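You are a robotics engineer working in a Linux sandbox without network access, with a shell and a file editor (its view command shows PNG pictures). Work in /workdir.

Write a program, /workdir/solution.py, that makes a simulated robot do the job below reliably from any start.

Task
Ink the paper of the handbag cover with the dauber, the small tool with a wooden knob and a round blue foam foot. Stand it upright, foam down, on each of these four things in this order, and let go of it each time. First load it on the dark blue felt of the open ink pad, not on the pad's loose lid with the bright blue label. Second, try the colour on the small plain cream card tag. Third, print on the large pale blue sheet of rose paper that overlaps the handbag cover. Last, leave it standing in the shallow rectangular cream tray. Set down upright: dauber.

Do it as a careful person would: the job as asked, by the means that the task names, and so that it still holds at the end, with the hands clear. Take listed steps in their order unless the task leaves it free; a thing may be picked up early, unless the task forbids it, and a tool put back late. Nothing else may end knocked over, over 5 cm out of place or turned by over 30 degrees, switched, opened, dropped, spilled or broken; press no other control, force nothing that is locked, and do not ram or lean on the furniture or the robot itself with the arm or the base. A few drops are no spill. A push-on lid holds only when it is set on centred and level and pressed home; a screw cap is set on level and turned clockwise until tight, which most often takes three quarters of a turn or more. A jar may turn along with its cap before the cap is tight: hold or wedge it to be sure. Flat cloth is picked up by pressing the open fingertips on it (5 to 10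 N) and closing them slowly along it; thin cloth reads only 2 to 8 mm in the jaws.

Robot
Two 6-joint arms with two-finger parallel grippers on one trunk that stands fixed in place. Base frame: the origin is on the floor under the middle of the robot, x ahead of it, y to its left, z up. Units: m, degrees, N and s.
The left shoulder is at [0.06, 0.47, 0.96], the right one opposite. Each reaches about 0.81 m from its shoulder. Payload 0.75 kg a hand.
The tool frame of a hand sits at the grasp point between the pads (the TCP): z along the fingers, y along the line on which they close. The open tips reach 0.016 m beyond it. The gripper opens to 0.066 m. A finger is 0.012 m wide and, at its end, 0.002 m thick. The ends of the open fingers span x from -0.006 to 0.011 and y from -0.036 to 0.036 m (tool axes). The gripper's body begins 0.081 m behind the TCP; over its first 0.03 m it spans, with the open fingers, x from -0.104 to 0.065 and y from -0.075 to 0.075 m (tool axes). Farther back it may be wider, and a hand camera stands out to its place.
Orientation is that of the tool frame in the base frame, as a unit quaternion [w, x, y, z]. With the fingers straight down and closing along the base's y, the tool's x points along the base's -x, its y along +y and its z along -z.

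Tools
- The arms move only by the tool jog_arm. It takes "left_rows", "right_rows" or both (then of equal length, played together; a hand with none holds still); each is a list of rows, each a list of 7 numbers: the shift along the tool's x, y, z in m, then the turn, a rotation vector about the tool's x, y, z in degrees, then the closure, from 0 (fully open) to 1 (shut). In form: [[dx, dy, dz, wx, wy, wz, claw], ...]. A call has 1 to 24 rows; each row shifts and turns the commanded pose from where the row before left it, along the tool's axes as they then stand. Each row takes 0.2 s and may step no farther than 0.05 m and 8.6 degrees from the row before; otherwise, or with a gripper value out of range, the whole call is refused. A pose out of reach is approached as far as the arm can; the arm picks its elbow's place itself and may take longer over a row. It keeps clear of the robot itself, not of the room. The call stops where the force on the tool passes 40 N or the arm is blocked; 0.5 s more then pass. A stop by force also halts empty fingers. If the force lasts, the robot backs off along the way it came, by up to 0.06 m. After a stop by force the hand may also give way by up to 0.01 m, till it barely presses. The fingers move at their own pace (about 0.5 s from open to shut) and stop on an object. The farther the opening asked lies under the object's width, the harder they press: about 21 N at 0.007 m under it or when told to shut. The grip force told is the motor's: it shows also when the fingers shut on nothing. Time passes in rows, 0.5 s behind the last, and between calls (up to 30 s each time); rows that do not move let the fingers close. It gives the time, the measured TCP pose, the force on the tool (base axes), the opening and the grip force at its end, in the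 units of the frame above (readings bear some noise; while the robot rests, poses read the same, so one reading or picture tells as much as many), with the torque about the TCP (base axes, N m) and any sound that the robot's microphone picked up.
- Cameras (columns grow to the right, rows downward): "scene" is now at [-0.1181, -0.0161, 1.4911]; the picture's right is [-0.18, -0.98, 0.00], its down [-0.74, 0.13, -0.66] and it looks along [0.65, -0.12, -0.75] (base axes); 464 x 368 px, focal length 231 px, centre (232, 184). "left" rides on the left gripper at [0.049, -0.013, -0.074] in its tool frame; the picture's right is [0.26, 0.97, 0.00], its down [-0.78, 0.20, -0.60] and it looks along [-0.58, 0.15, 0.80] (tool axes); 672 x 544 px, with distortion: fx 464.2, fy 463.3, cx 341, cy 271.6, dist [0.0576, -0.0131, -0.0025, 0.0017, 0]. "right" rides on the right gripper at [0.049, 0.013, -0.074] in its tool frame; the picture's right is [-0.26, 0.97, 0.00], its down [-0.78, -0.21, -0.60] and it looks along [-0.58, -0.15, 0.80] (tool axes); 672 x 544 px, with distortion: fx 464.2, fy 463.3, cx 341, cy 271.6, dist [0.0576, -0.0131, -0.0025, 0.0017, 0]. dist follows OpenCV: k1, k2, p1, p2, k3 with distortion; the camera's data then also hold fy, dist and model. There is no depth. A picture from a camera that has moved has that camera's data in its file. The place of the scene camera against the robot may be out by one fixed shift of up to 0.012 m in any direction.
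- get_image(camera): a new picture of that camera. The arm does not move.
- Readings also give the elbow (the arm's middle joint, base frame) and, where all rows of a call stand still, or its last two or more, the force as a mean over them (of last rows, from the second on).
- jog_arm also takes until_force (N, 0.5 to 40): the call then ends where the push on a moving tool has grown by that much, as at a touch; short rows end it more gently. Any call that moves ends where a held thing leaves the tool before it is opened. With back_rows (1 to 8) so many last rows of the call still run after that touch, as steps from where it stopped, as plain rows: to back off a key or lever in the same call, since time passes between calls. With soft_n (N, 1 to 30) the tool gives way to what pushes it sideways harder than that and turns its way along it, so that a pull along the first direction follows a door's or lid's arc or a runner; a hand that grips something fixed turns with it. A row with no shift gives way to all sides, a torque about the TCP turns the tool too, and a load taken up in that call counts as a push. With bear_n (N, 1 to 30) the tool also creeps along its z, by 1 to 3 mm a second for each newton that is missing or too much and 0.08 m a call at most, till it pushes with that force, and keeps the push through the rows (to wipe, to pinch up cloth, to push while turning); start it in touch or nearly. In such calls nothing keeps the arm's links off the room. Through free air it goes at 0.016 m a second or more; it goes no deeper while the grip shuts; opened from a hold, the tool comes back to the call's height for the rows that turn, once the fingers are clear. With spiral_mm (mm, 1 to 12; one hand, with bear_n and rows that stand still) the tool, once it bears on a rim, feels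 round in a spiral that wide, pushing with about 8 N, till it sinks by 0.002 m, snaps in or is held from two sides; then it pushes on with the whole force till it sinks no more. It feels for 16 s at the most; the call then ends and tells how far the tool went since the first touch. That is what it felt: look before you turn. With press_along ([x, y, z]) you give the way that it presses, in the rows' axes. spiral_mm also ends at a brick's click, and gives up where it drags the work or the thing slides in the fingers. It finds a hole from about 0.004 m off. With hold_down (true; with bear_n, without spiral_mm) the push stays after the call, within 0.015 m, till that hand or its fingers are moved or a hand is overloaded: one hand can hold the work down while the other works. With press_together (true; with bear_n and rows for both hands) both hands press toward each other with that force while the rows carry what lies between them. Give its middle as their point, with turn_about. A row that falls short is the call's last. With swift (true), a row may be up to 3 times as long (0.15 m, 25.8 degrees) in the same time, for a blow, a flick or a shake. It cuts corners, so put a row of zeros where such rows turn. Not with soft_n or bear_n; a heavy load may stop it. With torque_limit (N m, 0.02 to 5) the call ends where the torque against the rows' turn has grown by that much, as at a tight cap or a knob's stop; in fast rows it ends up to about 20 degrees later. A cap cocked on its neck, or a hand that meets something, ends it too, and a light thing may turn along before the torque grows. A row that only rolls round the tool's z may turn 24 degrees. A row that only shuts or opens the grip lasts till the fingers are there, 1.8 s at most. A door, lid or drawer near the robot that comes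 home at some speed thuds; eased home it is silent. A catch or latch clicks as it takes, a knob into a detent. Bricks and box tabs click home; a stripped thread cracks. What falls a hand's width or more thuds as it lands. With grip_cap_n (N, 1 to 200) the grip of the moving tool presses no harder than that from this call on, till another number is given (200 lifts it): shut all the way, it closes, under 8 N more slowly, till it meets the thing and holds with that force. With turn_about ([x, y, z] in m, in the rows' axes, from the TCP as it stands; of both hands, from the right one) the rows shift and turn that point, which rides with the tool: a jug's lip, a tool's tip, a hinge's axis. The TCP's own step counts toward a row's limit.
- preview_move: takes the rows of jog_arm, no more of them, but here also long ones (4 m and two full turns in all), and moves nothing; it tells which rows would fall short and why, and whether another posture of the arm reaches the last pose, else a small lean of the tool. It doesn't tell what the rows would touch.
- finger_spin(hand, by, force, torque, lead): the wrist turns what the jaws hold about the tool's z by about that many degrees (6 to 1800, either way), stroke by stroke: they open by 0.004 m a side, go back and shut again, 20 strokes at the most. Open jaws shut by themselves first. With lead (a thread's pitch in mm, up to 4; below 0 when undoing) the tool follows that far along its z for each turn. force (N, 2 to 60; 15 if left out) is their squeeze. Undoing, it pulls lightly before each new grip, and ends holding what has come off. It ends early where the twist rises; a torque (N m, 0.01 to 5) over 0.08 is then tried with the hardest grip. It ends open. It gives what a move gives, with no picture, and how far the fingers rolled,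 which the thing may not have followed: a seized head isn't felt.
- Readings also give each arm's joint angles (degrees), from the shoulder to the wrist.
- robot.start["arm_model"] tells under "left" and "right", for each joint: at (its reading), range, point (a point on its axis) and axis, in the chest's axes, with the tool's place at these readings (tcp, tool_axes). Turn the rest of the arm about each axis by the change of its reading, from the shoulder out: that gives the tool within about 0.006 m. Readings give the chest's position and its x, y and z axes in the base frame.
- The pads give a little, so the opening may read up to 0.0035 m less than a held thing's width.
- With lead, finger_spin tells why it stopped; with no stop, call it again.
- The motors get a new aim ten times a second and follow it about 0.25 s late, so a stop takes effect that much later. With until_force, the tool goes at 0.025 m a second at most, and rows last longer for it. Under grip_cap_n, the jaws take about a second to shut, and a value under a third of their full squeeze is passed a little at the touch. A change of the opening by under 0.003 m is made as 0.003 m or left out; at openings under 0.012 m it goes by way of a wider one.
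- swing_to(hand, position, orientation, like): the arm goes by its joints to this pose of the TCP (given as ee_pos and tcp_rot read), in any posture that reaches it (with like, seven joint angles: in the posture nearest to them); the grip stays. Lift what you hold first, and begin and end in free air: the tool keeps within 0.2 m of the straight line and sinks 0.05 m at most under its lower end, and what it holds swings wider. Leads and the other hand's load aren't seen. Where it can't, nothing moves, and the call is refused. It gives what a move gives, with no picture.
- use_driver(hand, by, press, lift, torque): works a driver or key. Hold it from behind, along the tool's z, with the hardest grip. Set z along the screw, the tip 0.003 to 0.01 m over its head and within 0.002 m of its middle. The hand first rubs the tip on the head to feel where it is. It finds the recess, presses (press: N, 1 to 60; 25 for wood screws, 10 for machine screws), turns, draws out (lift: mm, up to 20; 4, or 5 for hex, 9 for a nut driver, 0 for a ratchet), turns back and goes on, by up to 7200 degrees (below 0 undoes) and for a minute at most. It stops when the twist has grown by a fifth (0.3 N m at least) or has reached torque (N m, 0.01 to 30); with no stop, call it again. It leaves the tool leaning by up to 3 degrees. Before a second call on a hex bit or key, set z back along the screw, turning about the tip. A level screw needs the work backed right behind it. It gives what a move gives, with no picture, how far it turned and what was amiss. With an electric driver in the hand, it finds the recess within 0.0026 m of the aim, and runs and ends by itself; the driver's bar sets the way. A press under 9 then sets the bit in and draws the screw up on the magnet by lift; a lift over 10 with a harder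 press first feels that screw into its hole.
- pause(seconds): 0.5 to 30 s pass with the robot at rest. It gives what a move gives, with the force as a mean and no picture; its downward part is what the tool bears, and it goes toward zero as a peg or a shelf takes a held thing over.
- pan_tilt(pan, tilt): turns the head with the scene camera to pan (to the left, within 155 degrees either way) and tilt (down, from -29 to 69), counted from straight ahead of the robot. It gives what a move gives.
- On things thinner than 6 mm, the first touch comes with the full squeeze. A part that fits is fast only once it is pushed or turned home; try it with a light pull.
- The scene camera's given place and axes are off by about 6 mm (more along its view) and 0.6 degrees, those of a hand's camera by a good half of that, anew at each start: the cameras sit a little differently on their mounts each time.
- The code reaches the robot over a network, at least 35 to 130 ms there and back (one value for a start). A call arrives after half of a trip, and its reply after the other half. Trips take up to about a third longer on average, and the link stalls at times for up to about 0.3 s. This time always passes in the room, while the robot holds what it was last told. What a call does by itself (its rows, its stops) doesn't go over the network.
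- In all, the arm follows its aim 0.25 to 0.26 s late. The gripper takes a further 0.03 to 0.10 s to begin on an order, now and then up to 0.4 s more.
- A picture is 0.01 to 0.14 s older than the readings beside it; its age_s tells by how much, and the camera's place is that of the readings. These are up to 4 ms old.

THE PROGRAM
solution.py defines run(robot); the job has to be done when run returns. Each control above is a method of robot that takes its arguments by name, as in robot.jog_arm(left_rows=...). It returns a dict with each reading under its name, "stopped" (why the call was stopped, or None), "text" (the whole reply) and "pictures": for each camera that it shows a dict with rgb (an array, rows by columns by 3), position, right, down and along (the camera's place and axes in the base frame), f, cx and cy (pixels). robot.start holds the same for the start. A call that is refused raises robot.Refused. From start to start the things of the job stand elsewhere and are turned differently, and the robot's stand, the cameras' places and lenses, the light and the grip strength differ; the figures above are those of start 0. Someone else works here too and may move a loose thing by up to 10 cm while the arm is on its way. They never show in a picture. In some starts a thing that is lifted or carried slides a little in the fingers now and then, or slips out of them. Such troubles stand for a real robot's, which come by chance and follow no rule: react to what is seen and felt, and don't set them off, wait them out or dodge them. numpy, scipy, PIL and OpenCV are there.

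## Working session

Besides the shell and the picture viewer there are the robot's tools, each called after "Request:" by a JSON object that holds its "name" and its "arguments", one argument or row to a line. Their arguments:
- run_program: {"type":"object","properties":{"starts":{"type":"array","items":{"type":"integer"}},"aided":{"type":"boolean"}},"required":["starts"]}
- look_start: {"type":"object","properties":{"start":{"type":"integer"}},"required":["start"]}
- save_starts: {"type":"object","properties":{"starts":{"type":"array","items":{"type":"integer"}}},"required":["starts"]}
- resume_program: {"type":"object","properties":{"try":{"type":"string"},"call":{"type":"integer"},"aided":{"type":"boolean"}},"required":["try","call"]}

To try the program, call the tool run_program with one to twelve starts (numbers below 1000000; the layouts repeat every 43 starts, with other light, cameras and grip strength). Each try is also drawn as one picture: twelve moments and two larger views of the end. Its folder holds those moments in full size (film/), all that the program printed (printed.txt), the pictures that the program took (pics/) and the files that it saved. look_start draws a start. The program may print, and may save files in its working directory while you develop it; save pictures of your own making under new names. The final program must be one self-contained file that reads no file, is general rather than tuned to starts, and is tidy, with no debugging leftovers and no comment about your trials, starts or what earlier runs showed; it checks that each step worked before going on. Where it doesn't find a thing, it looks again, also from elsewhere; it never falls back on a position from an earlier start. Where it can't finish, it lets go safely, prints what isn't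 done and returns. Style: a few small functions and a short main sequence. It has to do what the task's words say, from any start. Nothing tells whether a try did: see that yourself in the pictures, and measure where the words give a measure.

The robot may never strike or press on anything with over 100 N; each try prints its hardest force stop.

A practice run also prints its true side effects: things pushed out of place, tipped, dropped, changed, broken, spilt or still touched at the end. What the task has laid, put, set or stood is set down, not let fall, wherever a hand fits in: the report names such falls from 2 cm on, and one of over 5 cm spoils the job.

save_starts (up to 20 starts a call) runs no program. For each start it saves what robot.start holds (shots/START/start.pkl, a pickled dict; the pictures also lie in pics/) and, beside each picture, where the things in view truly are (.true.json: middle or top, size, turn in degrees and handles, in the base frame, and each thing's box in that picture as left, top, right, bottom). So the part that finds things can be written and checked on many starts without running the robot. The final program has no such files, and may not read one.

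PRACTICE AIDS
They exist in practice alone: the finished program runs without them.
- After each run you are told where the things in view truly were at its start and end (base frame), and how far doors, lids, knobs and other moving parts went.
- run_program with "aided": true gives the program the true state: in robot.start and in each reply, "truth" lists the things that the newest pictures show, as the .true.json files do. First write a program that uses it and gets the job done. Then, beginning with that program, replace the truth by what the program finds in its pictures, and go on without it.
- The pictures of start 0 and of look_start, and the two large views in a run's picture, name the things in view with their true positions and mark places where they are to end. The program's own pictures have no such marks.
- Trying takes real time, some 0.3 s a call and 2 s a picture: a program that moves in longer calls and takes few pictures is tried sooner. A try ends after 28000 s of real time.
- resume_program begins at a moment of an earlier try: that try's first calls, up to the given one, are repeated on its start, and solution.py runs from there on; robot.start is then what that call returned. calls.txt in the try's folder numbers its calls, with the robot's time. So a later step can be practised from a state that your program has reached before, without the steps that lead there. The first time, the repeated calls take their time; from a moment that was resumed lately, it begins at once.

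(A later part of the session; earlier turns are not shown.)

Request:
{"name": "run_program", "arguments": {
  "starts": [18,19,20,21,22,23,24,25,26,27,28,29]
}}

```text
start 18: the program ran to its end; ended at 79 s after 69 calls; force stops 0; side effects: dauber is still touched; picture: runs/011_start18/film.png
truly, at the start (base frame, m): ink dauber middle [0.674, -0.2, 0.783], turned 124.0 degrees; ink pad middle [0.449, -0.015, 0.756], turned -119.0 degrees; card tag middle [0.319, 0.052, 0.75], turned -50.0 degrees; rose paper middle [0.618, 0.197, 0.751], its own corners [[0.502, 0.253, 0.75], [0.527, 0.107, 0.75], [0.734, 0.142, 0.75], [0.709, 0.288, 0.751]], 100% lying open; scrap tray top [0.286, -0.122, 0.753], turned 135.0 degrees; scrap tray middle [0.286, -0.122, 0.762], turned -137.0 degrees; bone folder middle [0.535, -0.234, 0.753], turned -76.0 degrees; rubber stamp middle [0.64, -0.275, 0.763], turned -78.0 degrees; eraser middle [0.595, -0.355, 0.756], turned -20.0 degrees; brayer middle [0.597, -0.04, 0.753], turned -78.0 degrees; handbag cover middle [0.641, 0.225, 0.75], turned -80.0 degrees; card tag middle [0.565, -0.435, 0.75], turned -84.0 degrees; brayer roller middle [0.647, -0.029, 0.761], turned to 0.0 degrees (shut 0.0, open 360.0); handbag cover spine middle [0.63, 0.288, 0.751], turned to -0.4 degrees (shut 90.0, open 0.0); rubber stamp middle [0.705, -0.295, 0.763], turned -98.0 degrees; handbag cover back panel middle [0.619, 0.347, 0.757], turned to -7.8 degrees (shut 90.0, open 0.0)
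truly, at the end (base frame, m): ink dauber middle [0.194, 0.149, 0.835], turned 178.0 degrees; ink pad middle [0.449, -0.015, 0.756], turned -119.0 degrees; card tag middle [0.319, 0.052, 0.75], turned -50.0 degrees; rose paper middle [0.618, 0.197, 0.751], its own corners [[0.502, 0.253, 0.75], [0.527, 0.107, 0.75], [0.734, 0.142, 0.75], [0.709, 0.288, 0.751]], 100% lying open; scrap tray top [0.286, -0.122, 0.753], turned 135.0 degrees; scrap tray middle [0.286, -0.122, 0.762], turned -137.0 degrees; bare handbag cover middle [0.58, 0.726, 0.75], turned -92.0 degrees; handbag cover back panel middle [0.619, 0.347, 0.757], turned to -7.8 degrees (shut 90.0, open 0.0); emery board middle [0.675, 0.506, 0.751], turned -89.0 degrees; bare handbag cover spine middle [0.582, 0.79, 0.75], turned to 0.0 degrees (shut 90.0, open 0.0); handbag cover spine middle [0.63, 0.288, 0.751], turned to -0.4 degrees (shut 90.0, open 0.0)
truly, parts that move: brayer roller turns from 0 (shut) to 360 (open) degrees: 0 at the start, 0 to 0 on the way, 0 at the end; handbag cover spine turns from 90 (shut) to 0 (open) degrees: -0.4 at the start, -0.4 to -0.4 on the way, -0.4 at the end; handbag cover back panel turns from 90 (shut) to 0 (open) degrees: -7.8 at the start, -7.8 to -7.8 on the way, -7.8 at the end; bare handbag cover spine turns from 90 (shut) to 0 (open) degrees: 0 at the start, 0 to 0 on the way, 0 at the end; green card leaf turns from 180 (shut) to 0 (open) degrees: 158 at the start, 158 to 158 on the way, 158 at the end; yellow card leaf turns from 180 (shut) to 0 (open) degrees: 158 at the start, 158 to 158 on the way, 158 at the end
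On the way to the tag: the tag is not under the dauber
CRASH  in recover
    self.rest(arm, self.lean)
    ~~~~~~~~~^^^^^^^^^^^^^^^^
  File "solution.py", line 595, in f
    r=g(*a,**k)
  File "solution.py", line 489, in rest
    place = find_room(self.scene())
  File "solution.py", line 595, in f
    r=g(*a,**k)
  File "solution.py", line 138, in find_room
    raise Trouble("there is no room on the table")
<run_path>.Trouble: there is no room on the table

pad:1 t 78.5

start 19: the program ran to its end; ended at 199 s after 154 calls; force stops 0; side effects: none; picture: runs/011_start19/film.png
truly, at the start (base frame, m): ink dauber middle [0.681, -0.3, 0.783], turned -126.0 degrees; ink pad middle [0.433, -0.002, 0.756], turned 0.0 degrees; card tag middle [0.328, -0.045, 0.75], turned -115.0 degrees; rose paper middle [0.618, 0.097, 0.751], its own corners [[0.502, 0.153, 0.75], [0.527, 0.007, 0.75], [0.734, 0.042, 0.75], [0.709, 0.188, 0.751]], 100% lying open; scrap tray top [0.295, -0.284, 0.753], turned -32.0 degrees; handbag cover middle [0.641, 0.125, 0.75], turned -80.0 degrees; handbag cover spine middle [0.63, 0.188, 0.751], turned to -0.4 degrees (shut 90.0, open 0.0); handbag cover back panel middle [0.619, 0.247, 0.757], turned to -7.8 degrees (shut 90.0, open 0.0); scrap tray middle [0.295, -0.284, 0.762], turned 56.0 degrees; brayer roller middle [0.647, -0.129, 0.761], turned to 0.0 degrees (shut 0.0, open 360.0); card tag middle [0.56, -0.7, 0.75], turned -81.0 degrees
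truly, at the end (base frame, m): ink dauber middle [0.336, -0.049, 0.783], turned -73.0 degrees; ink pad middle [0.435, -0.001, 0.756], turned 0.0 degrees; card tag middle [0.328, -0.045, 0.75], turned -115.0 degrees; rose paper middle [0.618, 0.097, 0.751], its own corners [[0.502, 0.153, 0.75], [0.527, 0.007, 0.75], [0.734, 0.042, 0.75], [0.709, 0.188, 0.751]], 100% lying open; scrap tray top [0.295, -0.284, 0.753], turned -32.0 degrees; card tag middle [0.565, -0.535, 0.75], turned -84.0 degrees; scrap tray middle [0.295, -0.284, 0.762], turned 56.0 degrees; bare handbag cover middle [0.58, 0.626, 0.75], turned -92.0 degrees; bone folder middle [0.535, -0.334, 0.753], turned -76.0 degrees; bare handbag cover spine middle [0.582, 0.69, 0.75], turned to 0.0 degrees (shut 90.0, open 0.0); card tag middle [0.56, -0.7, 0.75], turned -81.0 degrees; rubber stamp middle [0.64, -0.375, 0.763], turned -78.0 degrees; bare handbag cover back panel middle [0.584, 0.75, 0.75], turned to 0.0 degrees (shut 90.0, open 0.0); handbag cover top strip middle [0.61, 0.3, 0.758], turned to 97.9 degrees (shut 90.0, open 0.0); emery board middle [0.675, 0.406, 0.751], turned -89.0 degrees; green card leaf middle [0.71, -0.572, 0.764], turned to 158.0 degrees (shut 180.0, open 0.0)
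truly, parts that move: handbag cover spine turns from 90 (shut) to 0 (open) degrees: -0.4 at the start, -0.4 to -0.4 on the way, -0.4 at the end; handbag cover back panel turns from 90 (shut) to 0 (open) degrees: -7.8 at the start, -7.8 to -7.8 on the way, -7.8 at the end; brayer roller turns from 0 (shut) to 360 (open) degrees: 0 at the start, 0 to 0 on the way, 0 at the end; green card leaf turns from 180 (shut) to 0 (open) degrees: 158 at the start, 158 to 158 on the way, 158 at the end; bare handbag cover spine turns from 90 (shut) to 0 (open) degrees: 0 at the start, 0 to 0 on the way, 0 at the end; bare handbag cover back panel turns from 90 (shut) to 0 (open) degrees: 0 at the start, 0 to 0 on the way, 0 at the end; yellow card leaf turns from 180 (shut) to 0 (open) degrees: 158 at the start, 158 to 158 on the way, 158 at the end; handbag cover top strip turns from 90 (shut) to 0 (open) degrees: 97.9 at the start, 97.9 to 97.9 on the way, 97.9 at the end
On the way to the paper: the dauber is not where it was
On the way to the paper: the dauber was not found
Not done: paper, tray
pad:1 tag:1 t 198.8

start 20: the program ran to its end; ended at 149 s after 128 calls; force stops 0; side effects: dauber is still touched; picture: runs/011_start20/film.png
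truly, at the start (base frame, m): ink dauber middle [0.669, -0.202, 0.783], turned 81.0 degrees; ink pad middle [0.432, -0.049, 0.756], turned 0.0 degrees; card tag middle [0.327, 0.16, 0.75], turned 94.0 degrees; rose paper middle [0.668, 0.147, 0.751], its own corners [[0.552, 0.203, 0.75], [0.577, 0.057, 0.75], [0.784, 0.092, 0.75], [0.759, 0.238, 0.751]], 100% lying open; scrap tray top [0.336, -0.209, 0.753], turned -114.0 degrees; handbag cover middle [0.691, 0.175, 0.75], turned -80.0 degrees; handbag cover spine middle [0.68, 0.238, 0.751], turned to -0.4 degrees (shut 90.0, open 0.0); handbag cover back panel middle [0.669, 0.297, 0.757], turned to -7.8 degrees (shut 90.0, open 0.0); handbag cover flap middle [0.665, 0.322, 0.75], turned to 90.3 degrees (shut 90.0, open 0.0); handbag cover top strip middle [0.66, 0.35, 0.758], turned to 97.9 degrees (shut 90.0, open 0.0); brayer middle [0.647, -0.09, 0.753], turned -78.0 degrees; scrap tray middle [0.336, -0.209, 0.762], turned -26.0 degrees; card tag middle [0.61, -0.65, 0.75], turned -81.0 degrees; brayer roller middle [0.697, -0.079, 0.761], turned to 0.0 degrees (shut 0.0, open 360.0)
truly, at the end (base frame, m): ink dauber middle [0.361, -0.514, 0.982], turned 94.0 degrees; ink pad middle [0.432, -0.049, 0.756], turned 0.0 degrees; card tag middle [0.327, 0.16, 0.75], turned 94.0 degrees; rose paper middle [0.668, 0.147, 0.751], its own corners [[0.552, 0.203, 0.75], [0.577, 0.057, 0.75], [0.784, 0.092, 0.75], [0.759, 0.238, 0.751]], 100% lying open; scrap tray top [0.336, -0.209, 0.753], turned -114.0 degrees; card tag middle [0.615, -0.485, 0.75], turned -84.0 degrees; card tag middle [0.61, -0.65, 0.75], turned -81.0 degrees; eraser middle [0.645, -0.405, 0.756], turned -20.0 degrees; scrap tray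 middle [0.336, -0.209, 0.762], turned -26.0 degrees; bare handbag cover middle [0.63, 0.676, 0.75], turned -92.0 degrees; bone folder middle [0.585, -0.284, 0.753], turned -76.0 degrees; bare handbag cover spine middle [0.632, 0.74, 0.75], turned to 0.0 degrees (shut 90.0, open 0.0); emery board middle [0.725, 0.456, 0.751], turned -89.0 degrees; rubber stamp middle [0.69, -0.325, 0.763], turned -78.0 degrees
truly, parts that move: handbag cover spine turns from 90 (shut) to 0 (open) degrees: -0.4 at the start, -0.4 to -0.4 on the way, -0.4 at the end; handbag cover back panel turns from 90 (shut) to 0 (open) degrees: -7.8 at the start, -7.8 to -7.8 on the way, -7.8 at the end; handbag cover flap turns from 90 (shut) to 0 (open) degrees: 90.3 at the start, 90.3 to 90.3 on the way, 90.3 at the end; handbag cover top strip turns from 90 (shut) to 0 (open) degrees: 97.9 at the start, 97.9 to 97.9 on the way, 97.9 at the end; brayer roller turns from 0 (shut) to 360 (open) degrees: 0 at the start, 0 to 0 on the way, 0 at the end; bare handbag cover spine turns from 90 (shut) to 0 (open) degrees: 0 at the start, 0 to 0 on the way, 0 at the end; green card leaf turns from 180 (shut) to 0 (open) degrees: 158 at the start, 158 to 158 on the way, 158 at the end
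On the way to the tag: the tag is not under the dauber
On the way to the tag: the tag is not under the dauber
On the way to the tag: the tag is not under the dauber
Not done: tag, paper, tray
pad:1 t 149.2

start 21: the program ran to its end; ended at 175 s after 148 calls; force stops 0; side effects: none; picture: runs/011_start21/film.png
truly, at the start (base frame, m): ink dauber middle [0.641, -0.292, 0.783], turned 6.0 degrees; ink pad middle [0.307, -0.119, 0.756], turned -88.0 degrees; card tag middle [0.261, 0.074, 0.75], turned -77.0 degrees; rose paper middle [0.568, 0.097, 0.751], its own corners [[0.452, 0.153, 0.75], [0.477, 0.007, 0.75], [0.684, 0.042, 0.75], [0.659, 0.188, 0.751]], 100% lying open; scrap tray top [0.387, -0.299, 0.753], turned -159.0 degrees; scrap tray middle [0.387, -0.299, 0.762], turned -71.0 degrees; bone folder middle [0.485, -0.334, 0.753], turned -76.0 degrees; rubber stamp middle [0.59, -0.375, 0.763], turned -78.0 degrees; eraser middle [0.545, -0.455, 0.756], turned -20.0 degrees; brayer middle [0.547, -0.14, 0.753], turned -78.0 degrees; card tag middle [0.515, -0.535, 0.75], turned -84.0 degrees; handbag cover middle [0.591, 0.125, 0.75], turned -80.0 degrees; brayer roller middle [0.597, -0.129, 0.761], turned to 0.0 degrees (shut 0.0, open 360.0); rubber stamp middle [0.655, -0.395, 0.763], turned -98.0 degrees; handbag cover spine middle [0.58, 0.188, 0.751], turned to -0.4 degrees (shut 90.0, open 0.0); glue jar lid middle [0.66, -0.214, 0.756], turned -90.0 degrees
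truly, at the end (base frame, m): ink dauber middle [0.385, -0.292, 0.787], turned 84.0 degrees; ink pad middle [0.307, -0.119, 0.756], turned -88.0 degrees; card tag middle [0.262, 0.074, 0.75], turned -77.0 degrees; rose paper middle [0.567, 0.096, 0.751], its own corners [[0.451, 0.152, 0.75], [0.476, 0.006, 0.75], [0.683, 0.041, 0.75], [0.659, 0.187, 0.751]], 100% lying open; scrap tray top [0.387, -0.299, 0.753], turned -159.0 degrees; card tag middle [0.515, -0.535, 0.75], turned -84.0 degrees; eraser middle [0.545, -0.455, 0.756], turned -20.0 degrees; bare handbag cover middle [0.53, 0.626, 0.75], turned -92.0 degrees; scrap tray middle [0.387, -0.299, 0.762], turned -71.0 degrees; bone folder middle [0.485, -0.334, 0.753], turned -76.0 degrees; card tag middle [0.51, -0.7, 0.75], turned -81.0 degrees; bare handbag cover spine middle [0.532, 0.69, 0.75], turned to 0.0 degrees (shut 90.0, open 0.0); rubber stamp middle [0.59, -0.375, 0.763], turned -78.0 degrees; bare handbag cover back panel middle [0.534, 0.75, 0.75], turned to 0.0 degrees (shut 90.0, open 0.0); emery board middle [0.625, 0.406, 0.751], turned -89.0 degrees; green card leaf middle [0.66, -0.572, 0.764], turned to 158.0 degrees (shut 180.0, open 0.0)
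truly, parts that move: brayer roller turns from 0 (shut) to 360 (open) degrees: 0 at the start, 0 to 0 on the way, 0 at the end; handbag cover spine turns from 90 (shut) to 0 (open) degrees: -0.4 at the start, -0.4 to -0.3 on the way, -0.3 at the end; bare handbag cover spine turns from 90 (shut) to 0 (open) degrees: 0 at the start, 0 to 0 on the way, 0 at the end; bare handbag cover back panel turns from 90 (shut) to 0 (open) degrees: 0 at the start, 0 to 0 on the way, 0 at the end; handbag cover back panel turns from 90 (shut) to 0 (open) degrees: -7.8 at the start, -7.9 to -7.8 on the way, -7.9 at the end; green card leaf turns from 180 (shut) to 0 (open) degrees: 158 at the start, 158 to 158 on the way, 158 at the end
Done
pad:1 tag:1 paper:1 tray:1 t 175.3

start 22: the program ran to its end; ended at 182 s after 153 calls; force stops 0; side effects: none; picture: runs/011_start22/film.png
truly, at the start (base frame, m): ink dauber middle [0.549, -0.238, 0.783], turned -135.0 degrees; ink pad middle [0.39, 0.019, 0.756], turned -179.0 degrees; card tag middle [0.335, 0.22, 0.75], turned -155.0 degrees; rose paper middle [0.568, 0.147, 0.751], its own corners [[0.452, 0.203, 0.75], [0.477, 0.057, 0.75], [0.684, 0.092, 0.75], [0.659, 0.238, 0.751]], 100% lying open; scrap tray top [0.317, -0.306, 0.753], turned 93.0 degrees; scrap tray middle [0.317, -0.306, 0.762], turned -179.0 degrees; handbag cover middle [0.591, 0.175, 0.75], turned -80.0 degrees; handbag cover spine middle [0.58, 0.238, 0.751], turned to -0.4 degrees (shut 90.0, open 0.0); handbag cover back panel middle [0.569, 0.297, 0.757], turned to -7.8 degrees (shut 90.0, open 0.0); bone folder middle [0.485, -0.284, 0.753], turned -76.0 degrees; brayer middle [0.547, -0.09, 0.753], turned -78.0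 degrees; brayer roller middle [0.597, -0.079, 0.761], turned to 0.0 degrees (shut 0.0, open 360.0); pencil middle [0.657, -0.065, 0.754], turned -62.0 degrees; rubber stamp middle [0.59, -0.325, 0.763], turned -78.0 degrees
truly, at the end (base frame, m): ink dauber middle [0.317, -0.306, 0.787], turned -121.0 degrees; ink pad middle [0.39, 0.019, 0.756], turned -179.0 degrees; card tag middle [0.335, 0.22, 0.75], turned -155.0 degrees; rose paper middle [0.568, 0.147, 0.751], its own corners [[0.451, 0.203, 0.75], [0.477, 0.057, 0.75], [0.684, 0.092, 0.75], [0.658, 0.238, 0.751]], 100% lying open; scrap tray top [0.317, -0.306, 0.753], turned 93.0 degrees; card tag middle [0.515, -0.485, 0.75], turned -84.0 degrees; card tag middle [0.51, -0.65, 0.75], turned -81.0 degrees; scrap tray middle [0.317, -0.306, 0.762], turned -179.0 degrees; bare handbag cover middle [0.53, 0.676, 0.75], turned -92.0 degrees; bone folder middle [0.485, -0.284, 0.753], turned -76.0 degrees; emery board middle [0.625, 0.456, 0.751], turned -89.0 degrees; bare handbag cover spine middle [0.532, 0.74, 0.75], turned to 0.0 degrees (shut 90.0, open 0.0); green card leaf middle [0.66, -0.522, 0.764], turned to 158.0 degrees (shut 180.0, open 0.0); rubber stamp middle [0.59, -0.325, 0.763], turned -78.0 degrees; handbag cover back panel middle [0.569, 0.297, 0.757], turned to -7.8 degrees (shut 90.0, open 0.0); yellow card leaf middle [0.665, -0.647, 0.764], turned to 158.0 degrees (shut 180.0, open 0.0)
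truly, parts that move: handbag cover spine turns from 90 (shut) to 0 (open) degrees: -0.4 at the start, -0.4 to -0.3 on the way, -0.3 at the end; handbag cover back panel turns from 90 (shut) to 0 (open) degrees: -7.8 at the start, -7.8 to -7.8 on the way, -7.8 at the end; brayer roller turns from 0 (shut) to 360 (open) degrees: 0 at the start, 0 to 0 on the way, 0 at the end; bare handbag cover spine turns from 90 (shut) to 0 (open) degrees: 0 at the start, 0 to 0 on the way, 0 at the end; bare handbag cover back panel turns from 90 (shut) to 0 (open) degrees: 0 at the start, 0 to 0 on the way, 0 at the end; green card leaf turns from 180 (shut) to 0 (open) degrees: 158 at the start, 158 to 158 on the way, 158 at the end; yellow card leaf turns from 180 (shut) to 0 (open) degrees: 158 at the start, 158 to 158 on the way, 158 at the end
Done
pad:1 tag:1 paper:1 tray:1 t 181.7

start 23: the program ran to its end; ended at 184 s after 159 calls; force stops 0; side effects: none; picture: runs/011_start23/film.png
truly, at the start (base frame, m): ink dauber middle [0.704, -0.234, 0.783], turned -7.0 degrees; ink pad middle [0.333, -0.093, 0.756], turned -160.0 degrees; card tag middle [0.326, 0.189, 0.75], turned -46.0 degrees; rose paper middle [0.618, 0.147, 0.751], its own corners [[0.502, 0.203, 0.75], [0.527, 0.057, 0.75], [0.734, 0.092, 0.75], [0.709, 0.238, 0.751]], 100% lying open; scrap tray top [0.415, -0.341, 0.753], turned 90.0 degrees; scrap tray middle [0.415, -0.341, 0.762], turned 178.0 degrees; handbag cover middle [0.641, 0.175, 0.75], turned -80.0 degrees; handbag cover spine middle [0.63, 0.238, 0.751], turned to -0.4 degrees (shut 90.0, open 0.0); handbag cover back panel middle [0.619, 0.297, 0.757], turned to -7.8 degrees (shut 90.0, open 0.0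); bone folder middle [0.535, -0.284, 0.753], turned -76.0 degrees; handbag cover top strip middle [0.61, 0.35, 0.758], turned to 97.9 degrees (shut 90.0, open 0.0); brayer middle [0.597, -0.09, 0.753], turned -78.0 degrees; brayer roller middle [0.647, -0.079, 0.761], turned to 0.0 degrees (shut 0.0, open 360.0); rubber stamp middle [0.64, -0.325, 0.763], turned -78.0 degrees; eraser middle [0.595, -0.405, 0.756], turned -20.0 degrees; pencil middle [0.707, -0.065, 0.754], turned -62.0 degrees
truly, at the end (base frame, m): ink dauber middle [0.409, -0.343, 0.787], turned 40.0 degrees; ink pad middle [0.333, -0.093, 0.756], turned -160.0 degrees; card tag middle [0.325, 0.19, 0.75], turned -46.0 degrees; rose paper middle [0.621, 0.15, 0.751], its own corners [[0.505, 0.204, 0.75], [0.531, 0.058, 0.75], [0.738, 0.096, 0.75], [0.711, 0.242, 0.751]], 100% lying open; scrap tray top [0.415, -0.341, 0.753], turned 90.0 degrees; scrap tray middle [0.415, -0.341, 0.762], turned 178.0 degrees; card tag middle [0.565, -0.485, 0.75], turned -84.0 degrees; card tag middle [0.56, -0.65, 0.75], turned -81.0 degrees; eraser middle [0.595, -0.405, 0.756], turned -20.0 degrees; bare handbag cover middle [0.58, 0.676, 0.75], turned -92.0 degrees; bone folder middle [0.535, -0.284, 0.753], turned -76.0 degrees; bare handbag cover spine middle [0.582, 0.74, 0.75], turned to 0.0 degrees (shut 90.0, open 0.0); emery board middle [0.675, 0.456, 0.751], turned -89.0 degrees; rubber stamp middle [0.64, -0.325, 0.763], turned -78.0 degrees; green card leaf middle [0.71, -0.522, 0.764], turned to 158.0 degrees (shut 180.0, open 0.0); handbag cover back panel middle [0.619, 0.297, 0.757], turned to -7.9 degrees (shut 90.0, open 0.0)
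truly, parts that move: handbag cover spine turns from 90 (shut) to 0 (open) degrees: -0.4 at the start, -0.4 to -0.3 on the way, -0.3 at the end; handbag cover back panel turns from 90 (shut) to 0 (open) degrees: -7.8 at the start, -7.9 to -7.8 on the way, -7.9 at the end; handbag cover top strip turns from 90 (shut) to 0 (open) degrees: 97.9 at the start, 97.9 to 97.9 on the way, 97.9 at the end; brayer roller turns from 0 (shut) to 360 (open) degrees: 0 at the start, 0 to 0 on the way, 0 at the end; bare handbag cover spine turns from 90 (shut) to 0 (open) degrees: 0 at the start, 0 to 0 on the way, 0 at the end; bare handbag cover back panel turns from 90 (shut) to 0 (open) degrees: 0 at the start, 0 to 0 on the way, 0 at the end; green card leaf turns from 180 (shut) to 0 (open) degrees: 158 at the start, 158 to 158 on the way, 158 at the end; yellow card leaf turns from 180 (shut) to 0 (open) degrees: 158 at the start, 158 to 158 on the way, 158 at the end
Done
pad:1 tag:1 paper:1 tray:1 t 183.7

start 24: the program ran to its end; ended at 163 s after 140 calls; force stops 0; side effects: none; picture: runs/011_start24/film.png
truly, at the start (base frame, m): ink dauber middle [0.556, -0.245, 0.783], turned 73.0 degrees; ink pad middle [0.31, 0.0, 0.756], turned -135.0 degrees; card tag middle [0.349, 0.178, 0.75], turned -101.0 degrees; rose paper middle [0.568, 0.147, 0.751], its own corners [[0.452, 0.203, 0.75], [0.477, 0.057, 0.75], [0.684, 0.092, 0.75], [0.659, 0.238, 0.751]], 100% lying open; scrap tray top [0.314, -0.273, 0.753], turned 108.0 degrees; card tag middle [0.51, -0.65, 0.75], turned -81.0 degrees; handbag cover middle [0.591, 0.175, 0.75], turned -80.0 degrees; handbag cover spine middle [0.58, 0.238, 0.751], turned to -0.4 degrees (shut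 90.0, open 0.0); handbag cover back panel middle [0.569, 0.297, 0.757], turned to -7.8 degrees (shut 90.0, open 0.0); brayer middle [0.547, -0.09, 0.753], turned -78.0 degrees; card tag middle [0.515, -0.485, 0.75], turned -84.0 degrees; brayer roller middle [0.597, -0.079, 0.761], turned to 0.0 degrees (shut 0.0, open 360.0); yellow card leaf middle [0.665, -0.647, 0.764], turned to 158.0 degrees (shut 180.0, open 0.0)
truly, at the end (base frame, m): ink dauber middle [0.316, -0.279, 0.787], turned 155.0 degrees; ink pad middle [0.31, 0.0, 0.756], turned -135.0 degrees; card tag middle [0.35, 0.177, 0.75], turned -101.0 degrees; rose paper middle [0.569, 0.147, 0.751], its own corners [[0.453, 0.203, 0.75], [0.478, 0.057, 0.75], [0.685, 0.092, 0.75], [0.66, 0.238, 0.751]], 100% lying open; scrap tray top [0.314, -0.273, 0.753], turned 108.0 degrees; card tag middle [0.515, -0.485, 0.75], turned -84.0 degrees; card tag middle [0.51, -0.65, 0.75], turned -81.0 degrees; bare handbag cover middle [0.53, 0.676, 0.75], turned -92.0 degrees; scrap tray middle [0.314, -0.273, 0.762], turned -164.0 degrees; bone folder middle [0.485, -0.284, 0.753], turned -76.0 degrees; emery board middle [0.625, 0.456, 0.751], turned -89.0 degrees; bare handbag cover spine middle [0.532, 0.74, 0.75], turned to 0.0 degrees (shut 90.0, open 0.0); green card leaf middle [0.66, -0.522, 0.764], turned to 158.0 degrees (shut 180.0, open 0.0); rubber stamp middle [0.59, -0.325, 0.763], turned -78.0 degrees; folded card middle [0.66, -0.525, 0.75], turned -87.0 degrees; handbag cover back panel middle [0.569, 0.297, 0.757], turned to -7.8 degrees (shut 90.0, open 0.0)
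truly, parts that move: handbag cover spine turns from 90 (shut) to 0 (open) degrees: -0.4 at the start, -0.4 to -0.4 on the way, -0.4 at the end; handbag cover back panel turns from 90 (shut) to 0 (open) degrees: -7.8 at the start, -7.8 to -7.8 on the way, -7.8 at the end; brayer roller turns from 0 (shut) to 360 (open) degrees: 0 at the start, 0 to 0 on the way, 0 at the end; yellow card leaf turns from 180 (shut) to 0 (open) degrees: 158 at the start, 158 to 158 on the way, 158 at the end; bare handbag cover spine turns from 90 (shut) to 0 (open) degrees: 0 at the start, 0 to 0 on the way, 0 at the end; green card leaf turns from 180 (shut) to 0 (open) degrees: 158 at the start, 158 to 158 on the way, 158 at the end
Done
pad:1 tag:1 paper:1 tray:1 t 162.6

start 25: the program ran to its end; ended at 108 s after 96 calls; force stops 0; side effects: dauber is still touched; picture: runs/011_start25/film.png
truly, at the start (base frame, m): ink dauber middle [0.555, -0.233, 0.783], turned -127.0 degrees; ink pad middle [0.403, 0.005, 0.756], turned 177.0 degrees; card tag middle [0.351, 0.205, 0.75], turned -108.0 degrees; rose paper middle [0.568, 0.147, 0.751], its own corners [[0.452, 0.203, 0.75], [0.477, 0.057, 0.75], [0.684, 0.092, 0.75], [0.659, 0.238, 0.751]], 100% lying open; scrap tray top [0.3, -0.194, 0.753], turned -71.0 degrees; card tag middle [0.51, -0.65, 0.75], turned -81.0 degrees; handbag cover middle [0.591, 0.175, 0.75], turned -80.0 degrees; handbag cover spine middle [0.58, 0.238, 0.751], turned to -0.4 degrees (shut 90.0, open 0.0); handbag cover back panel middle [0.569, 0.297, 0.757], turned to -7.8 degrees (shut 90.0, open 0.0); brayer middle [0.547, -0.09, 0.753], turned -78.0 degrees; card tag middle [0.515, -0.485, 0.75], turned -84.0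 degrees; scrap tray middle [0.3, -0.194, 0.762], turned 17.0 degrees; brayer roller middle [0.597, -0.079, 0.761], turned to 0.0 degrees (shut 0.0, open 360.0); yellow card leaf middle [0.665, -0.647, 0.764], turned to 158.0 degrees (shut 180.0, open 0.0); folded card middle [0.665, -0.65, 0.75], turned -95.0 degrees
truly, at the end (base frame, m): ink dauber middle [0.358, -0.518, 0.996], turned -130.0 degrees; ink pad middle [0.403, 0.005, 0.756], turned 177.0 degrees; card tag middle [0.351, 0.205, 0.75], turned -108.0 degrees; rose paper middle [0.568, 0.147, 0.751], its own corners [[0.452, 0.203, 0.75], [0.477, 0.057, 0.75], [0.684, 0.092, 0.75], [0.659, 0.238, 0.751]], 100% lying open; scrap tray top [0.3, -0.194, 0.753], turned -71.0 degrees; card tag middle [0.515, -0.485, 0.75], turned -84.0 degrees; card tag middle [0.51, -0.65, 0.75], turned -81.0 degrees; eraser middle [0.545, -0.405, 0.756], turned -20.0 degrees; bare handbag cover middle [0.53, 0.676, 0.75], turned -92.0 degrees; bone folder middle [0.485, -0.284, 0.753], turned -76.0 degrees; emery board middle [0.625, 0.456, 0.751], turned -89.0 degrees; bare handbag cover spine middle [0.532, 0.74, 0.75], turned to 0.0 degrees (shut 90.0, open 0.0); green card leaf middle [0.66, -0.522, 0.764], turned to 158.0 degrees (shut 180.0, open 0.0); rubber stamp middle [0.59, -0.325, 0.763], turned -78.0 degrees; folded card middle [0.66, -0.525, 0.75], turned -87.0 degrees; handbag cover back panel middle [0.569, 0.297, 0.757], turned to -7.8 degrees (shut 90.0, open 0.0)
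truly, parts that move: handbag cover spine turns from 90 (shut) to 0 (open) degrees: -0.4 at the start, -0.4 to -0.4 on the way, -0.4 at the end; handbag cover back panel turns from 90 (shut) to 0 (open) degrees: -7.8 at the start, -7.8 to -7.8 on the way, -7.8 at the end; brayer roller turns from 0 (shut) to 360 (open) degrees: 0 at the start, 0 to 0 on the way, 0 at the end; yellow card leaf turns from 180 (shut) to 0 (open) degrees: 158 at the start, 158 to 158 on the way, 158 at the end; bare handbag cover spine turns from 90 (shut) to 0 (open) degrees: 0 at the start, 0 to 0 on the way, 0 at the end; bare handbag cover back panel turns from 90 (shut) to 0 (open) degrees: 0 at the start, 0 to 0 on the way, 0 at the end; green card leaf turns from 180 (shut) to 0 (open) degrees: 158 at the start, 158 to 158 on the way, 158 at the end
On the way to the pad: the pad is not under the dauber
On the way to the pad: the pad is not under the dauber
On the way to the pad: the pad is not under the dauber
Not done: pad, tag, paper, tray
 t 107.8

start 26: the program ran to its end; ended at 134 s after 120 calls; force stops 0; side effects: dauber is still touched; picture: runs/011_start26/film.png
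truly, at the start (base frame, m): ink dauber middle [0.601, -0.303, 0.783], turned -76.0 degrees; ink pad middle [0.369, -0.06, 0.756], turned 133.0 degrees; card tag middle [0.281, 0.083, 0.75], turned -124.0 degrees; rose paper middle [0.618, 0.097, 0.751], its own corners [[0.502, 0.153, 0.75], [0.527, 0.007, 0.75], [0.734, 0.042, 0.75], [0.709, 0.188, 0.751]], 100% lying open; scrap tray top [0.336, -0.313, 0.753], turned -153.0 degrees; handbag cover middle [0.641, 0.125, 0.75], turned -80.0 degrees; handbag cover spine middle [0.63, 0.188, 0.751], turned to -0.4 degrees (shut 90.0, open 0.0); handbag cover back panel middle [0.619, 0.247, 0.757], turned to -7.8 degrees (shut 90.0, open 0.0); handbag cover flap middle [0.615, 0.272, 0.75], turned to 90.3 degrees (shut 90.0, open 0.0); brayer middle [0.597, -0.14, 0.753], turned -78.0 degrees; card tag middle [0.56, -0.7, 0.75], turned -81.0 degrees; brayer roller middle [0.647, -0.129, 0.761], turned to 0.0 degrees (shut 0.0, open 360.0); scrap tray middle [0.336, -0.313, 0.762], turned -65.0 degrees
truly, at the end (base frame, m): ink dauber middle [0.366, -0.523, 0.981], turned -67.0 degrees; ink pad middle [0.369, -0.06, 0.756], turned 133.0 degrees; card tag middle [0.281, 0.083, 0.75], turned -124.0 degrees; rose paper middle [0.618, 0.097, 0.751], its own corners [[0.502, 0.153, 0.75], [0.527, 0.007, 0.75], [0.734, 0.042, 0.75], [0.709, 0.188, 0.751]], 100% lying open; scrap tray top [0.336, -0.313, 0.753], turned -153.0 degrees; card tag middle [0.565, -0.535, 0.75], turned -84.0 degrees; scrap tray middle [0.336, -0.313, 0.762], turned -65.0 degrees; bare handbag cover middle [0.58, 0.626, 0.75], turned -92.0 degrees; bone folder middle [0.535, -0.334, 0.753], turned -76.0 degrees; card tag middle [0.56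, -0.7, 0.75], turned -81.0 degrees; bare handbag cover spine middle [0.582, 0.69, 0.75], turned to 0.0 degrees (shut 90.0, open 0.0); rubber stamp middle [0.64, -0.375, 0.763], turned -78.0 degrees; bare handbag cover back panel middle [0.584, 0.75, 0.75], turned to 0.0 degrees (shut 90.0, open 0.0); emery board middle [0.675, 0.406, 0.751], turned -89.0 degrees; green card leaf middle [0.71, -0.572, 0.764], turned to 158.0 degrees (shut 180.0, open 0.0); handbag cover flap middle [0.615, 0.272, 0.75], turned to 90.3 degrees (shut 90.0, open 0.0)
truly, parts that move: handbag cover spine turns from 90 (shut) to 0 (open) degrees: -0.4 at the start, -0.4 to -0.4 on the way, -0.4 at the end; handbag cover back panel turns from 90 (shut) to 0 (open) degrees: -7.8 at the start, -7.8 to -7.8 on the way, -7.8 at the end; handbag cover flap turns from 90 (shut) to 0 (open) degrees: 90.3 at the start, 90.3 to 90.3 on the way, 90.3 at the end; brayer roller turns from 0 (shut) to 360 (open) degrees: 0 at the start, 0 to 0 on the way, 0 at the end; bare handbag cover spine turns from 90 (shut) to 0 (open) degrees: 0 at the start, 0 to 0 on the way, 0 at the end; bare handbag cover back panel turns from 90 (shut) to 0 (open) degrees: 0 at the start, 0 to 0 on the way, 0 at the end; green card leaf turns from 180 (shut) to 0 (open) degrees: 158 at the start, 158 to 158 on the way, 158 at the end
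On the way to the tag: the tag is not under the dauber
On the way to the tag: the tag is not under the dauber
On the way to the tag: the tag is not under the dauber
Not done: tag, paper, tray
pad:1 t 133.8

start 27: the program ran to its end; ended at 176 s after 149 calls; force stops 0; side effects: none; picture: runs/011_start27/film.png
truly, at the start (base frame, m): ink dauber middle [0.613, -0.247, 0.783], turned 69.0 degrees; ink pad middle [0.385, -0.053, 0.756], turned -125.0 degrees; card tag middle [0.354, 0.135, 0.75], turned 39.0 degrees; rose paper middle [0.568, 0.147, 0.751], its own corners [[0.452, 0.203, 0.75], [0.477, 0.057, 0.75], [0.684, 0.092, 0.75], [0.659, 0.238, 0.751]], 100% lying open; scrap tray top [0.345, -0.332, 0.753], turned -150.0 degrees; scrap tray middle [0.345, -0.332, 0.762], turned -62.0 degrees; bone folder middle [0.485, -0.284, 0.753], turned -76.0 degrees; handbag cover middle [0.591, 0.175, 0.75], turned -80.0 degrees; handbag cover spine middle [0.58, 0.238, 0.751], turned to -0.4 degrees (shut 90.0, open 0.0); brayer middle [0.547, -0.09, 0.753], turned -78.0 degrees; rubber stamp middle [0.59, -0.325, 0.763], turned -78.0 degrees; handbag cover back panel middle [0.569, 0.297, 0.757], turned to -7.8 degrees (shut 90.0, open 0.0); eraser middle [0.545, -0.405, 0.756], turned -20.0 degrees; brayer roller middle [0.597, -0.079, 0.761], turned to 0.0 degrees (shut 0.0, open 360.0); card tag middle [0.515, -0.485, 0.75], turned -84.0 degrees; glue jar lid middle [0.66, -0.164, 0.756], turned -90.0 degrees
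truly, at the end (base frame, m): ink dauber middle [0.342, -0.328, 0.787], turned 116.0 degrees; ink pad middle [0.385, -0.053, 0.756], turned -125.0 degrees; card tag middle [0.353, 0.135, 0.75], turned 39.0 degrees; rose paper middle [0.568, 0.147, 0.751], its own corners [[0.452, 0.203, 0.75], [0.477, 0.057, 0.75], [0.684, 0.092, 0.75], [0.659, 0.238, 0.751]], 100% lying open; scrap tray top [0.345, -0.332, 0.753], turned -150.0 degrees; card tag middle [0.515, -0.485, 0.75], turned -84.0 degrees; scrap tray middle [0.345, -0.332, 0.762], turned -62.0 degrees; card tag middle [0.51, -0.65, 0.75], turned -81.0 degrees; bare handbag cover middle [0.53, 0.676, 0.75], turned -92.0 degrees; bone folder middle [0.485, -0.284, 0.753], turned -76.0 degrees; emery board middle [0.625, 0.456, 0.751], turned -89.0 degrees; bare handbag cover spine middle [0.532, 0.74, 0.75], turned to 0.0 degrees (shut 90.0, open 0.0); green card leaf middle [0.66, -0.522, 0.764], turned to 158.0 degrees (shut 180.0, open 0.0); rubber stamp middle [0.59, -0.325, 0.763], turned -78.0 degrees; handbag cover back panel middle [0.569, 0.297, 0.757], turned to -7.8 degrees (shut 90.0, open 0.0); yellow card leaf middle [0.665, -0.647, 0.764], turned to 158.0 degrees (shut 180.0, open 0.0)
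truly, parts that move: handbag cover spine turns from 90 (shut) to 0 (open) degrees: -0.4 at the start, -0.4 to -0.4 on the way, -0.4 at the end; handbag cover back panel turns from 90 (shut) to 0 (open) degrees: -7.8 at the start, -7.8 to -7.8 on the way, -7.8 at the end; brayer roller turns from 0 (shut) to 360 (open) degrees: 0 at the start, 0 to 0 on the way, 0 at the end; bare handbag cover spine turns from 90 (shut) to 0 (open) degrees: 0 at the start, 0 to 0 on the way, 0 at the end; green card leaf turns from 180 (shut) to 0 (open) degrees: 158 at the start, 158 to 158 on the way, 158 at the end; yellow card leaf turns from 180 (shut) to 0 (open) degrees: 158 at the start, 158 to 158 on the way, 158 at the end
Done
pad:1 tag:1 paper:1 tray:1 t 176.3

start 28: the program ran to its end; ended at 179 s after 157 calls; force stops 0; side effects: none; picture: runs/011_start28/film.png
truly, at the start (base frame, m): ink dauber middle [0.498, -0.218, 0.783], turned 109.0 degrees; ink pad middle [0.354, -0.025, 0.756], turned 9.0 degrees; card tag middle [0.317, 0.155, 0.75], turned -156.0 degrees; rose paper middle [0.518, 0.147, 0.751], its own corners [[0.402, 0.203, 0.75], [0.427, 0.057, 0.75], [0.634, 0.092, 0.75], [0.609, 0.238, 0.751]], 100% lying open; scrap tray top [0.324, -0.357, 0.753], turned -36.0 degrees; handbag cover middle [0.541, 0.175, 0.75], turned -80.0 degrees; handbag cover spine middle [0.53, 0.238, 0.751], turned to -0.4 degrees (shut 90.0, open 0.0); handbag cover back panel middle [0.519, 0.297, 0.757], turned to -7.8 degrees (shut 90.0, open 0.0); handbag cover flap middle [0.515, 0.322, 0.75], turned to 90.3 degrees (shut 90.0, open 0.0); handbag cover top strip middle [0.51, 0.35, 0.758], turned to 97.9 degrees (shut 90.0, open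 0.0); bone folder middle [0.435, -0.284, 0.753], turned -76.0 degrees; scrap tray middle [0.324, -0.357, 0.762], turned 52.0 degrees; brayer middle [0.497, -0.09, 0.753], turned -78.0 degrees; brayer roller middle [0.547, -0.079, 0.761], turned to 0.0 degrees (shut 0.0, open 360.0); rubber stamp middle [0.54, -0.325, 0.763], turned -78.0 degrees; pencil middle [0.607, -0.065, 0.754], turned -62.0 degrees
truly, at the end (base frame, m): ink dauber middle [0.324, -0.357, 0.787], turned 123.0 degrees; ink pad middle [0.354, -0.025, 0.756], turned 9.0 degrees; card tag middle [0.317, 0.155, 0.75], turned -156.0 degrees; rose paper middle [0.519, 0.147, 0.751], its own corners [[0.403, 0.203, 0.75], [0.428, 0.057, 0.75], [0.635, 0.092, 0.75], [0.61, 0.238, 0.751]], 100% lying open; scrap tray top [0.324, -0.357, 0.753], turned -36.0 degrees; card tag middle [0.465, -0.485, 0.75], turned -84.0 degrees; scrap tray middle [0.324, -0.357, 0.762], turned 52.0 degrees; card tag middle [0.46, -0.65, 0.75], turned -81.0 degrees; eraser middle [0.495, -0.405, 0.756], turned -20.0 degrees; bare handbag cover middle [0.48, 0.676, 0.75], turned -92.0 degrees; emery board middle [0.575, 0.456, 0.751], turned -89.0 degrees; green card leaf middle [0.61, -0.522, 0.764], turned to 158.0 degrees (shut 180.0, open 0.0); folded card middle [0.61, -0.525, 0.75], turned -87.0 degrees; bare handbag cover spine middle [0.482, 0.74, 0.75], turned to 0.0 degrees (shut 90.0, open 0.0); bone folder middle [0.435, -0.284, 0.753], turned -76.0 degrees; rubber stamp middle [0.54, -0.325, 0.763], turned -78.0 degrees
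truly, parts that move: handbag cover spine turns from 90 (shut) to 0 (open) degrees: -0.4 at the start, -0.4 to -0.4 on the way, -0.4 at the end; handbag cover back panel turns from 90 (shut) to 0 (open) degrees: -7.8 at the start, -7.8 to -7.8 on the way, -7.8 at the end; handbag cover flap turns from 90 (shut) to 0 (open) degrees: 90.3 at the start, 90.3 to 90.3 on the way, 90.3 at the end; handbag cover top strip turns from 90 (shut) to 0 (open) degrees: 97.9 at the start, 97.9 to 97.9 on the way, 97.9 at the end; brayer roller turns from 0 (shut) to 360 (open) degrees: 0 at the start, 0 to 0 on the way, 0 at the end; bare handbag cover spine turns from 90 (shut) to 0 (open) degrees: 0 at the start, 0 to 0 on the way, 0 at the end; green card leaf turns from 180 (shut) to 0 (open) degrees: 158 at the start, 158 to 158 on the way, 158 at the end; yellow card leaf turns from 180 (shut) to 0 (open) degrees: 158 at the start, 158 to 158 on the way, 158 at the end
Done
pad:1 tag:1 paper:1 tray:1 t 179.4

start 29: the program ran to its end; ended at 193 s after 164 calls; force stops 0; side effects: none; picture: runs/011_start29/film.png
truly, at the start (base frame, m): ink dauber middle [0.635, -0.262, 0.783], turned 144.0 degrees; ink pad middle [0.317, -0.094, 0.756], turned -172.0 degrees; card tag middle [0.233, 0.04, 0.75], turned 22.0 degrees; rose paper middle [0.568, 0.147, 0.751], its own corners [[0.452, 0.203, 0.75], [0.477, 0.057, 0.75], [0.684, 0.092, 0.75], [0.659, 0.238, 0.751]], 100% lying open; scrap tray top [0.315, -0.324, 0.753], turned -54.0 degrees; scrap tray middle [0.315, -0.324, 0.762], turned 34.0 degrees; bone folder middle [0.485, -0.284, 0.753], turned -76.0 degrees; eraser middle [0.545, -0.405, 0.756], turned -20.0 degrees; rubber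 stamp middle [0.59, -0.325, 0.763], turned -78.0 degrees; card tag middle [0.515, -0.485, 0.75], turned -84.0 degrees; rubber stamp middle [0.655, -0.345, 0.763], turned -98.0 degrees; brayer middle [0.547, -0.09, 0.753], turned -77.0 degrees; green card leaf middle [0.66, -0.522, 0.764], turned to 158.0 degrees (shut 180.0, open 0.0); glue jar lid middle [0.66, -0.163, 0.756], turned -90.0 degrees; glue jar middle [0.725, -0.265, 0.787], turned -102.0 degrees; folded card middle [0.66, -0.525, 0.75], turned -87.0 degrees
truly, at the end (base frame, m): ink dauber middle [0.313, -0.329, 0.787], turned -114.0 degrees; ink pad middle [0.317, -0.094, 0.756], turned -172.0 degrees; card tag middle [0.233, 0.041, 0.75], turned 22.0 degrees; rose paper middle [0.567, 0.147, 0.751], its own corners [[0.451, 0.202, 0.75], [0.477, 0.056, 0.75], [0.683, 0.093, 0.75], [0.658, 0.238, 0.751]], 100% lying open; scrap tray top [0.315, -0.324, 0.753], turned -54.0 degrees; card tag middle [0.515, -0.485, 0.75], turned -84.0 degrees; card tag middle [0.51, -0.65, 0.75], turned -81.0 degrees; scrap tray middle [0.315, -0.324, 0.762], turned 34.0 degrees; eraser middle [0.545, -0.405, 0.756], turned -20.0 degrees; bare handbag cover middle [0.53, 0.676, 0.75], turned -92.0 degrees; emery board middle [0.625, 0.456, 0.751], turned -89.0 degrees; bare handbag cover spine middle [0.532, 0.74, 0.75], turned to 0.0 degrees (shut 90.0, open 0.0); bone folder middle [0.485, -0.284, 0.753], turned -76.0 degrees; green card leaf middle [0.66, -0.522, 0.764], turned to 158.0 degrees (shut 180.0, open 0.0); folded card middle [0.66, -0.525, 0.75], turned -87.0 degrees; rubber stamp middle [0.59, -0.325, 0.763], turned -78.0 degrees
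truly, parts that move: green card leaf turns from 180 (shut) to 0 (open) degrees: 158 at the start, 158 to 158 on the way, 158 at the end; handbag cover back panel turns from 90 (shut) to 0 (open) degrees: -7.8 at the start, -7.8 to -7.8 on the way, -7.8 at the end; handbag cover spine turns from 90 (shut) to 0 (open) degrees: -0.4 at the start, -0.4 to -0.4 on the way, -0.4 at the end; bare handbag cover spine turns from 90 (shut) to 0 (open) degrees: 0 at the start, 0 to 0 on the way, 0 at the end; brayer roller turns from 0 (shut) to 360 (open) degrees: 0 at the start, 0 to 0 on the way, 0 at the end; bare handbag cover back panel turns from 90 (shut) to 0 (open) degrees: 0 at the start, 0 to 0 on the way, 0 at the end; yellow card leaf turns from 180 (shut) to 0 (open) degrees: 158 at the start, 158 to 158 on the way, 158 at the end
Done
pad:1 tag:1 paper:1 tray:1 t 193.2
```

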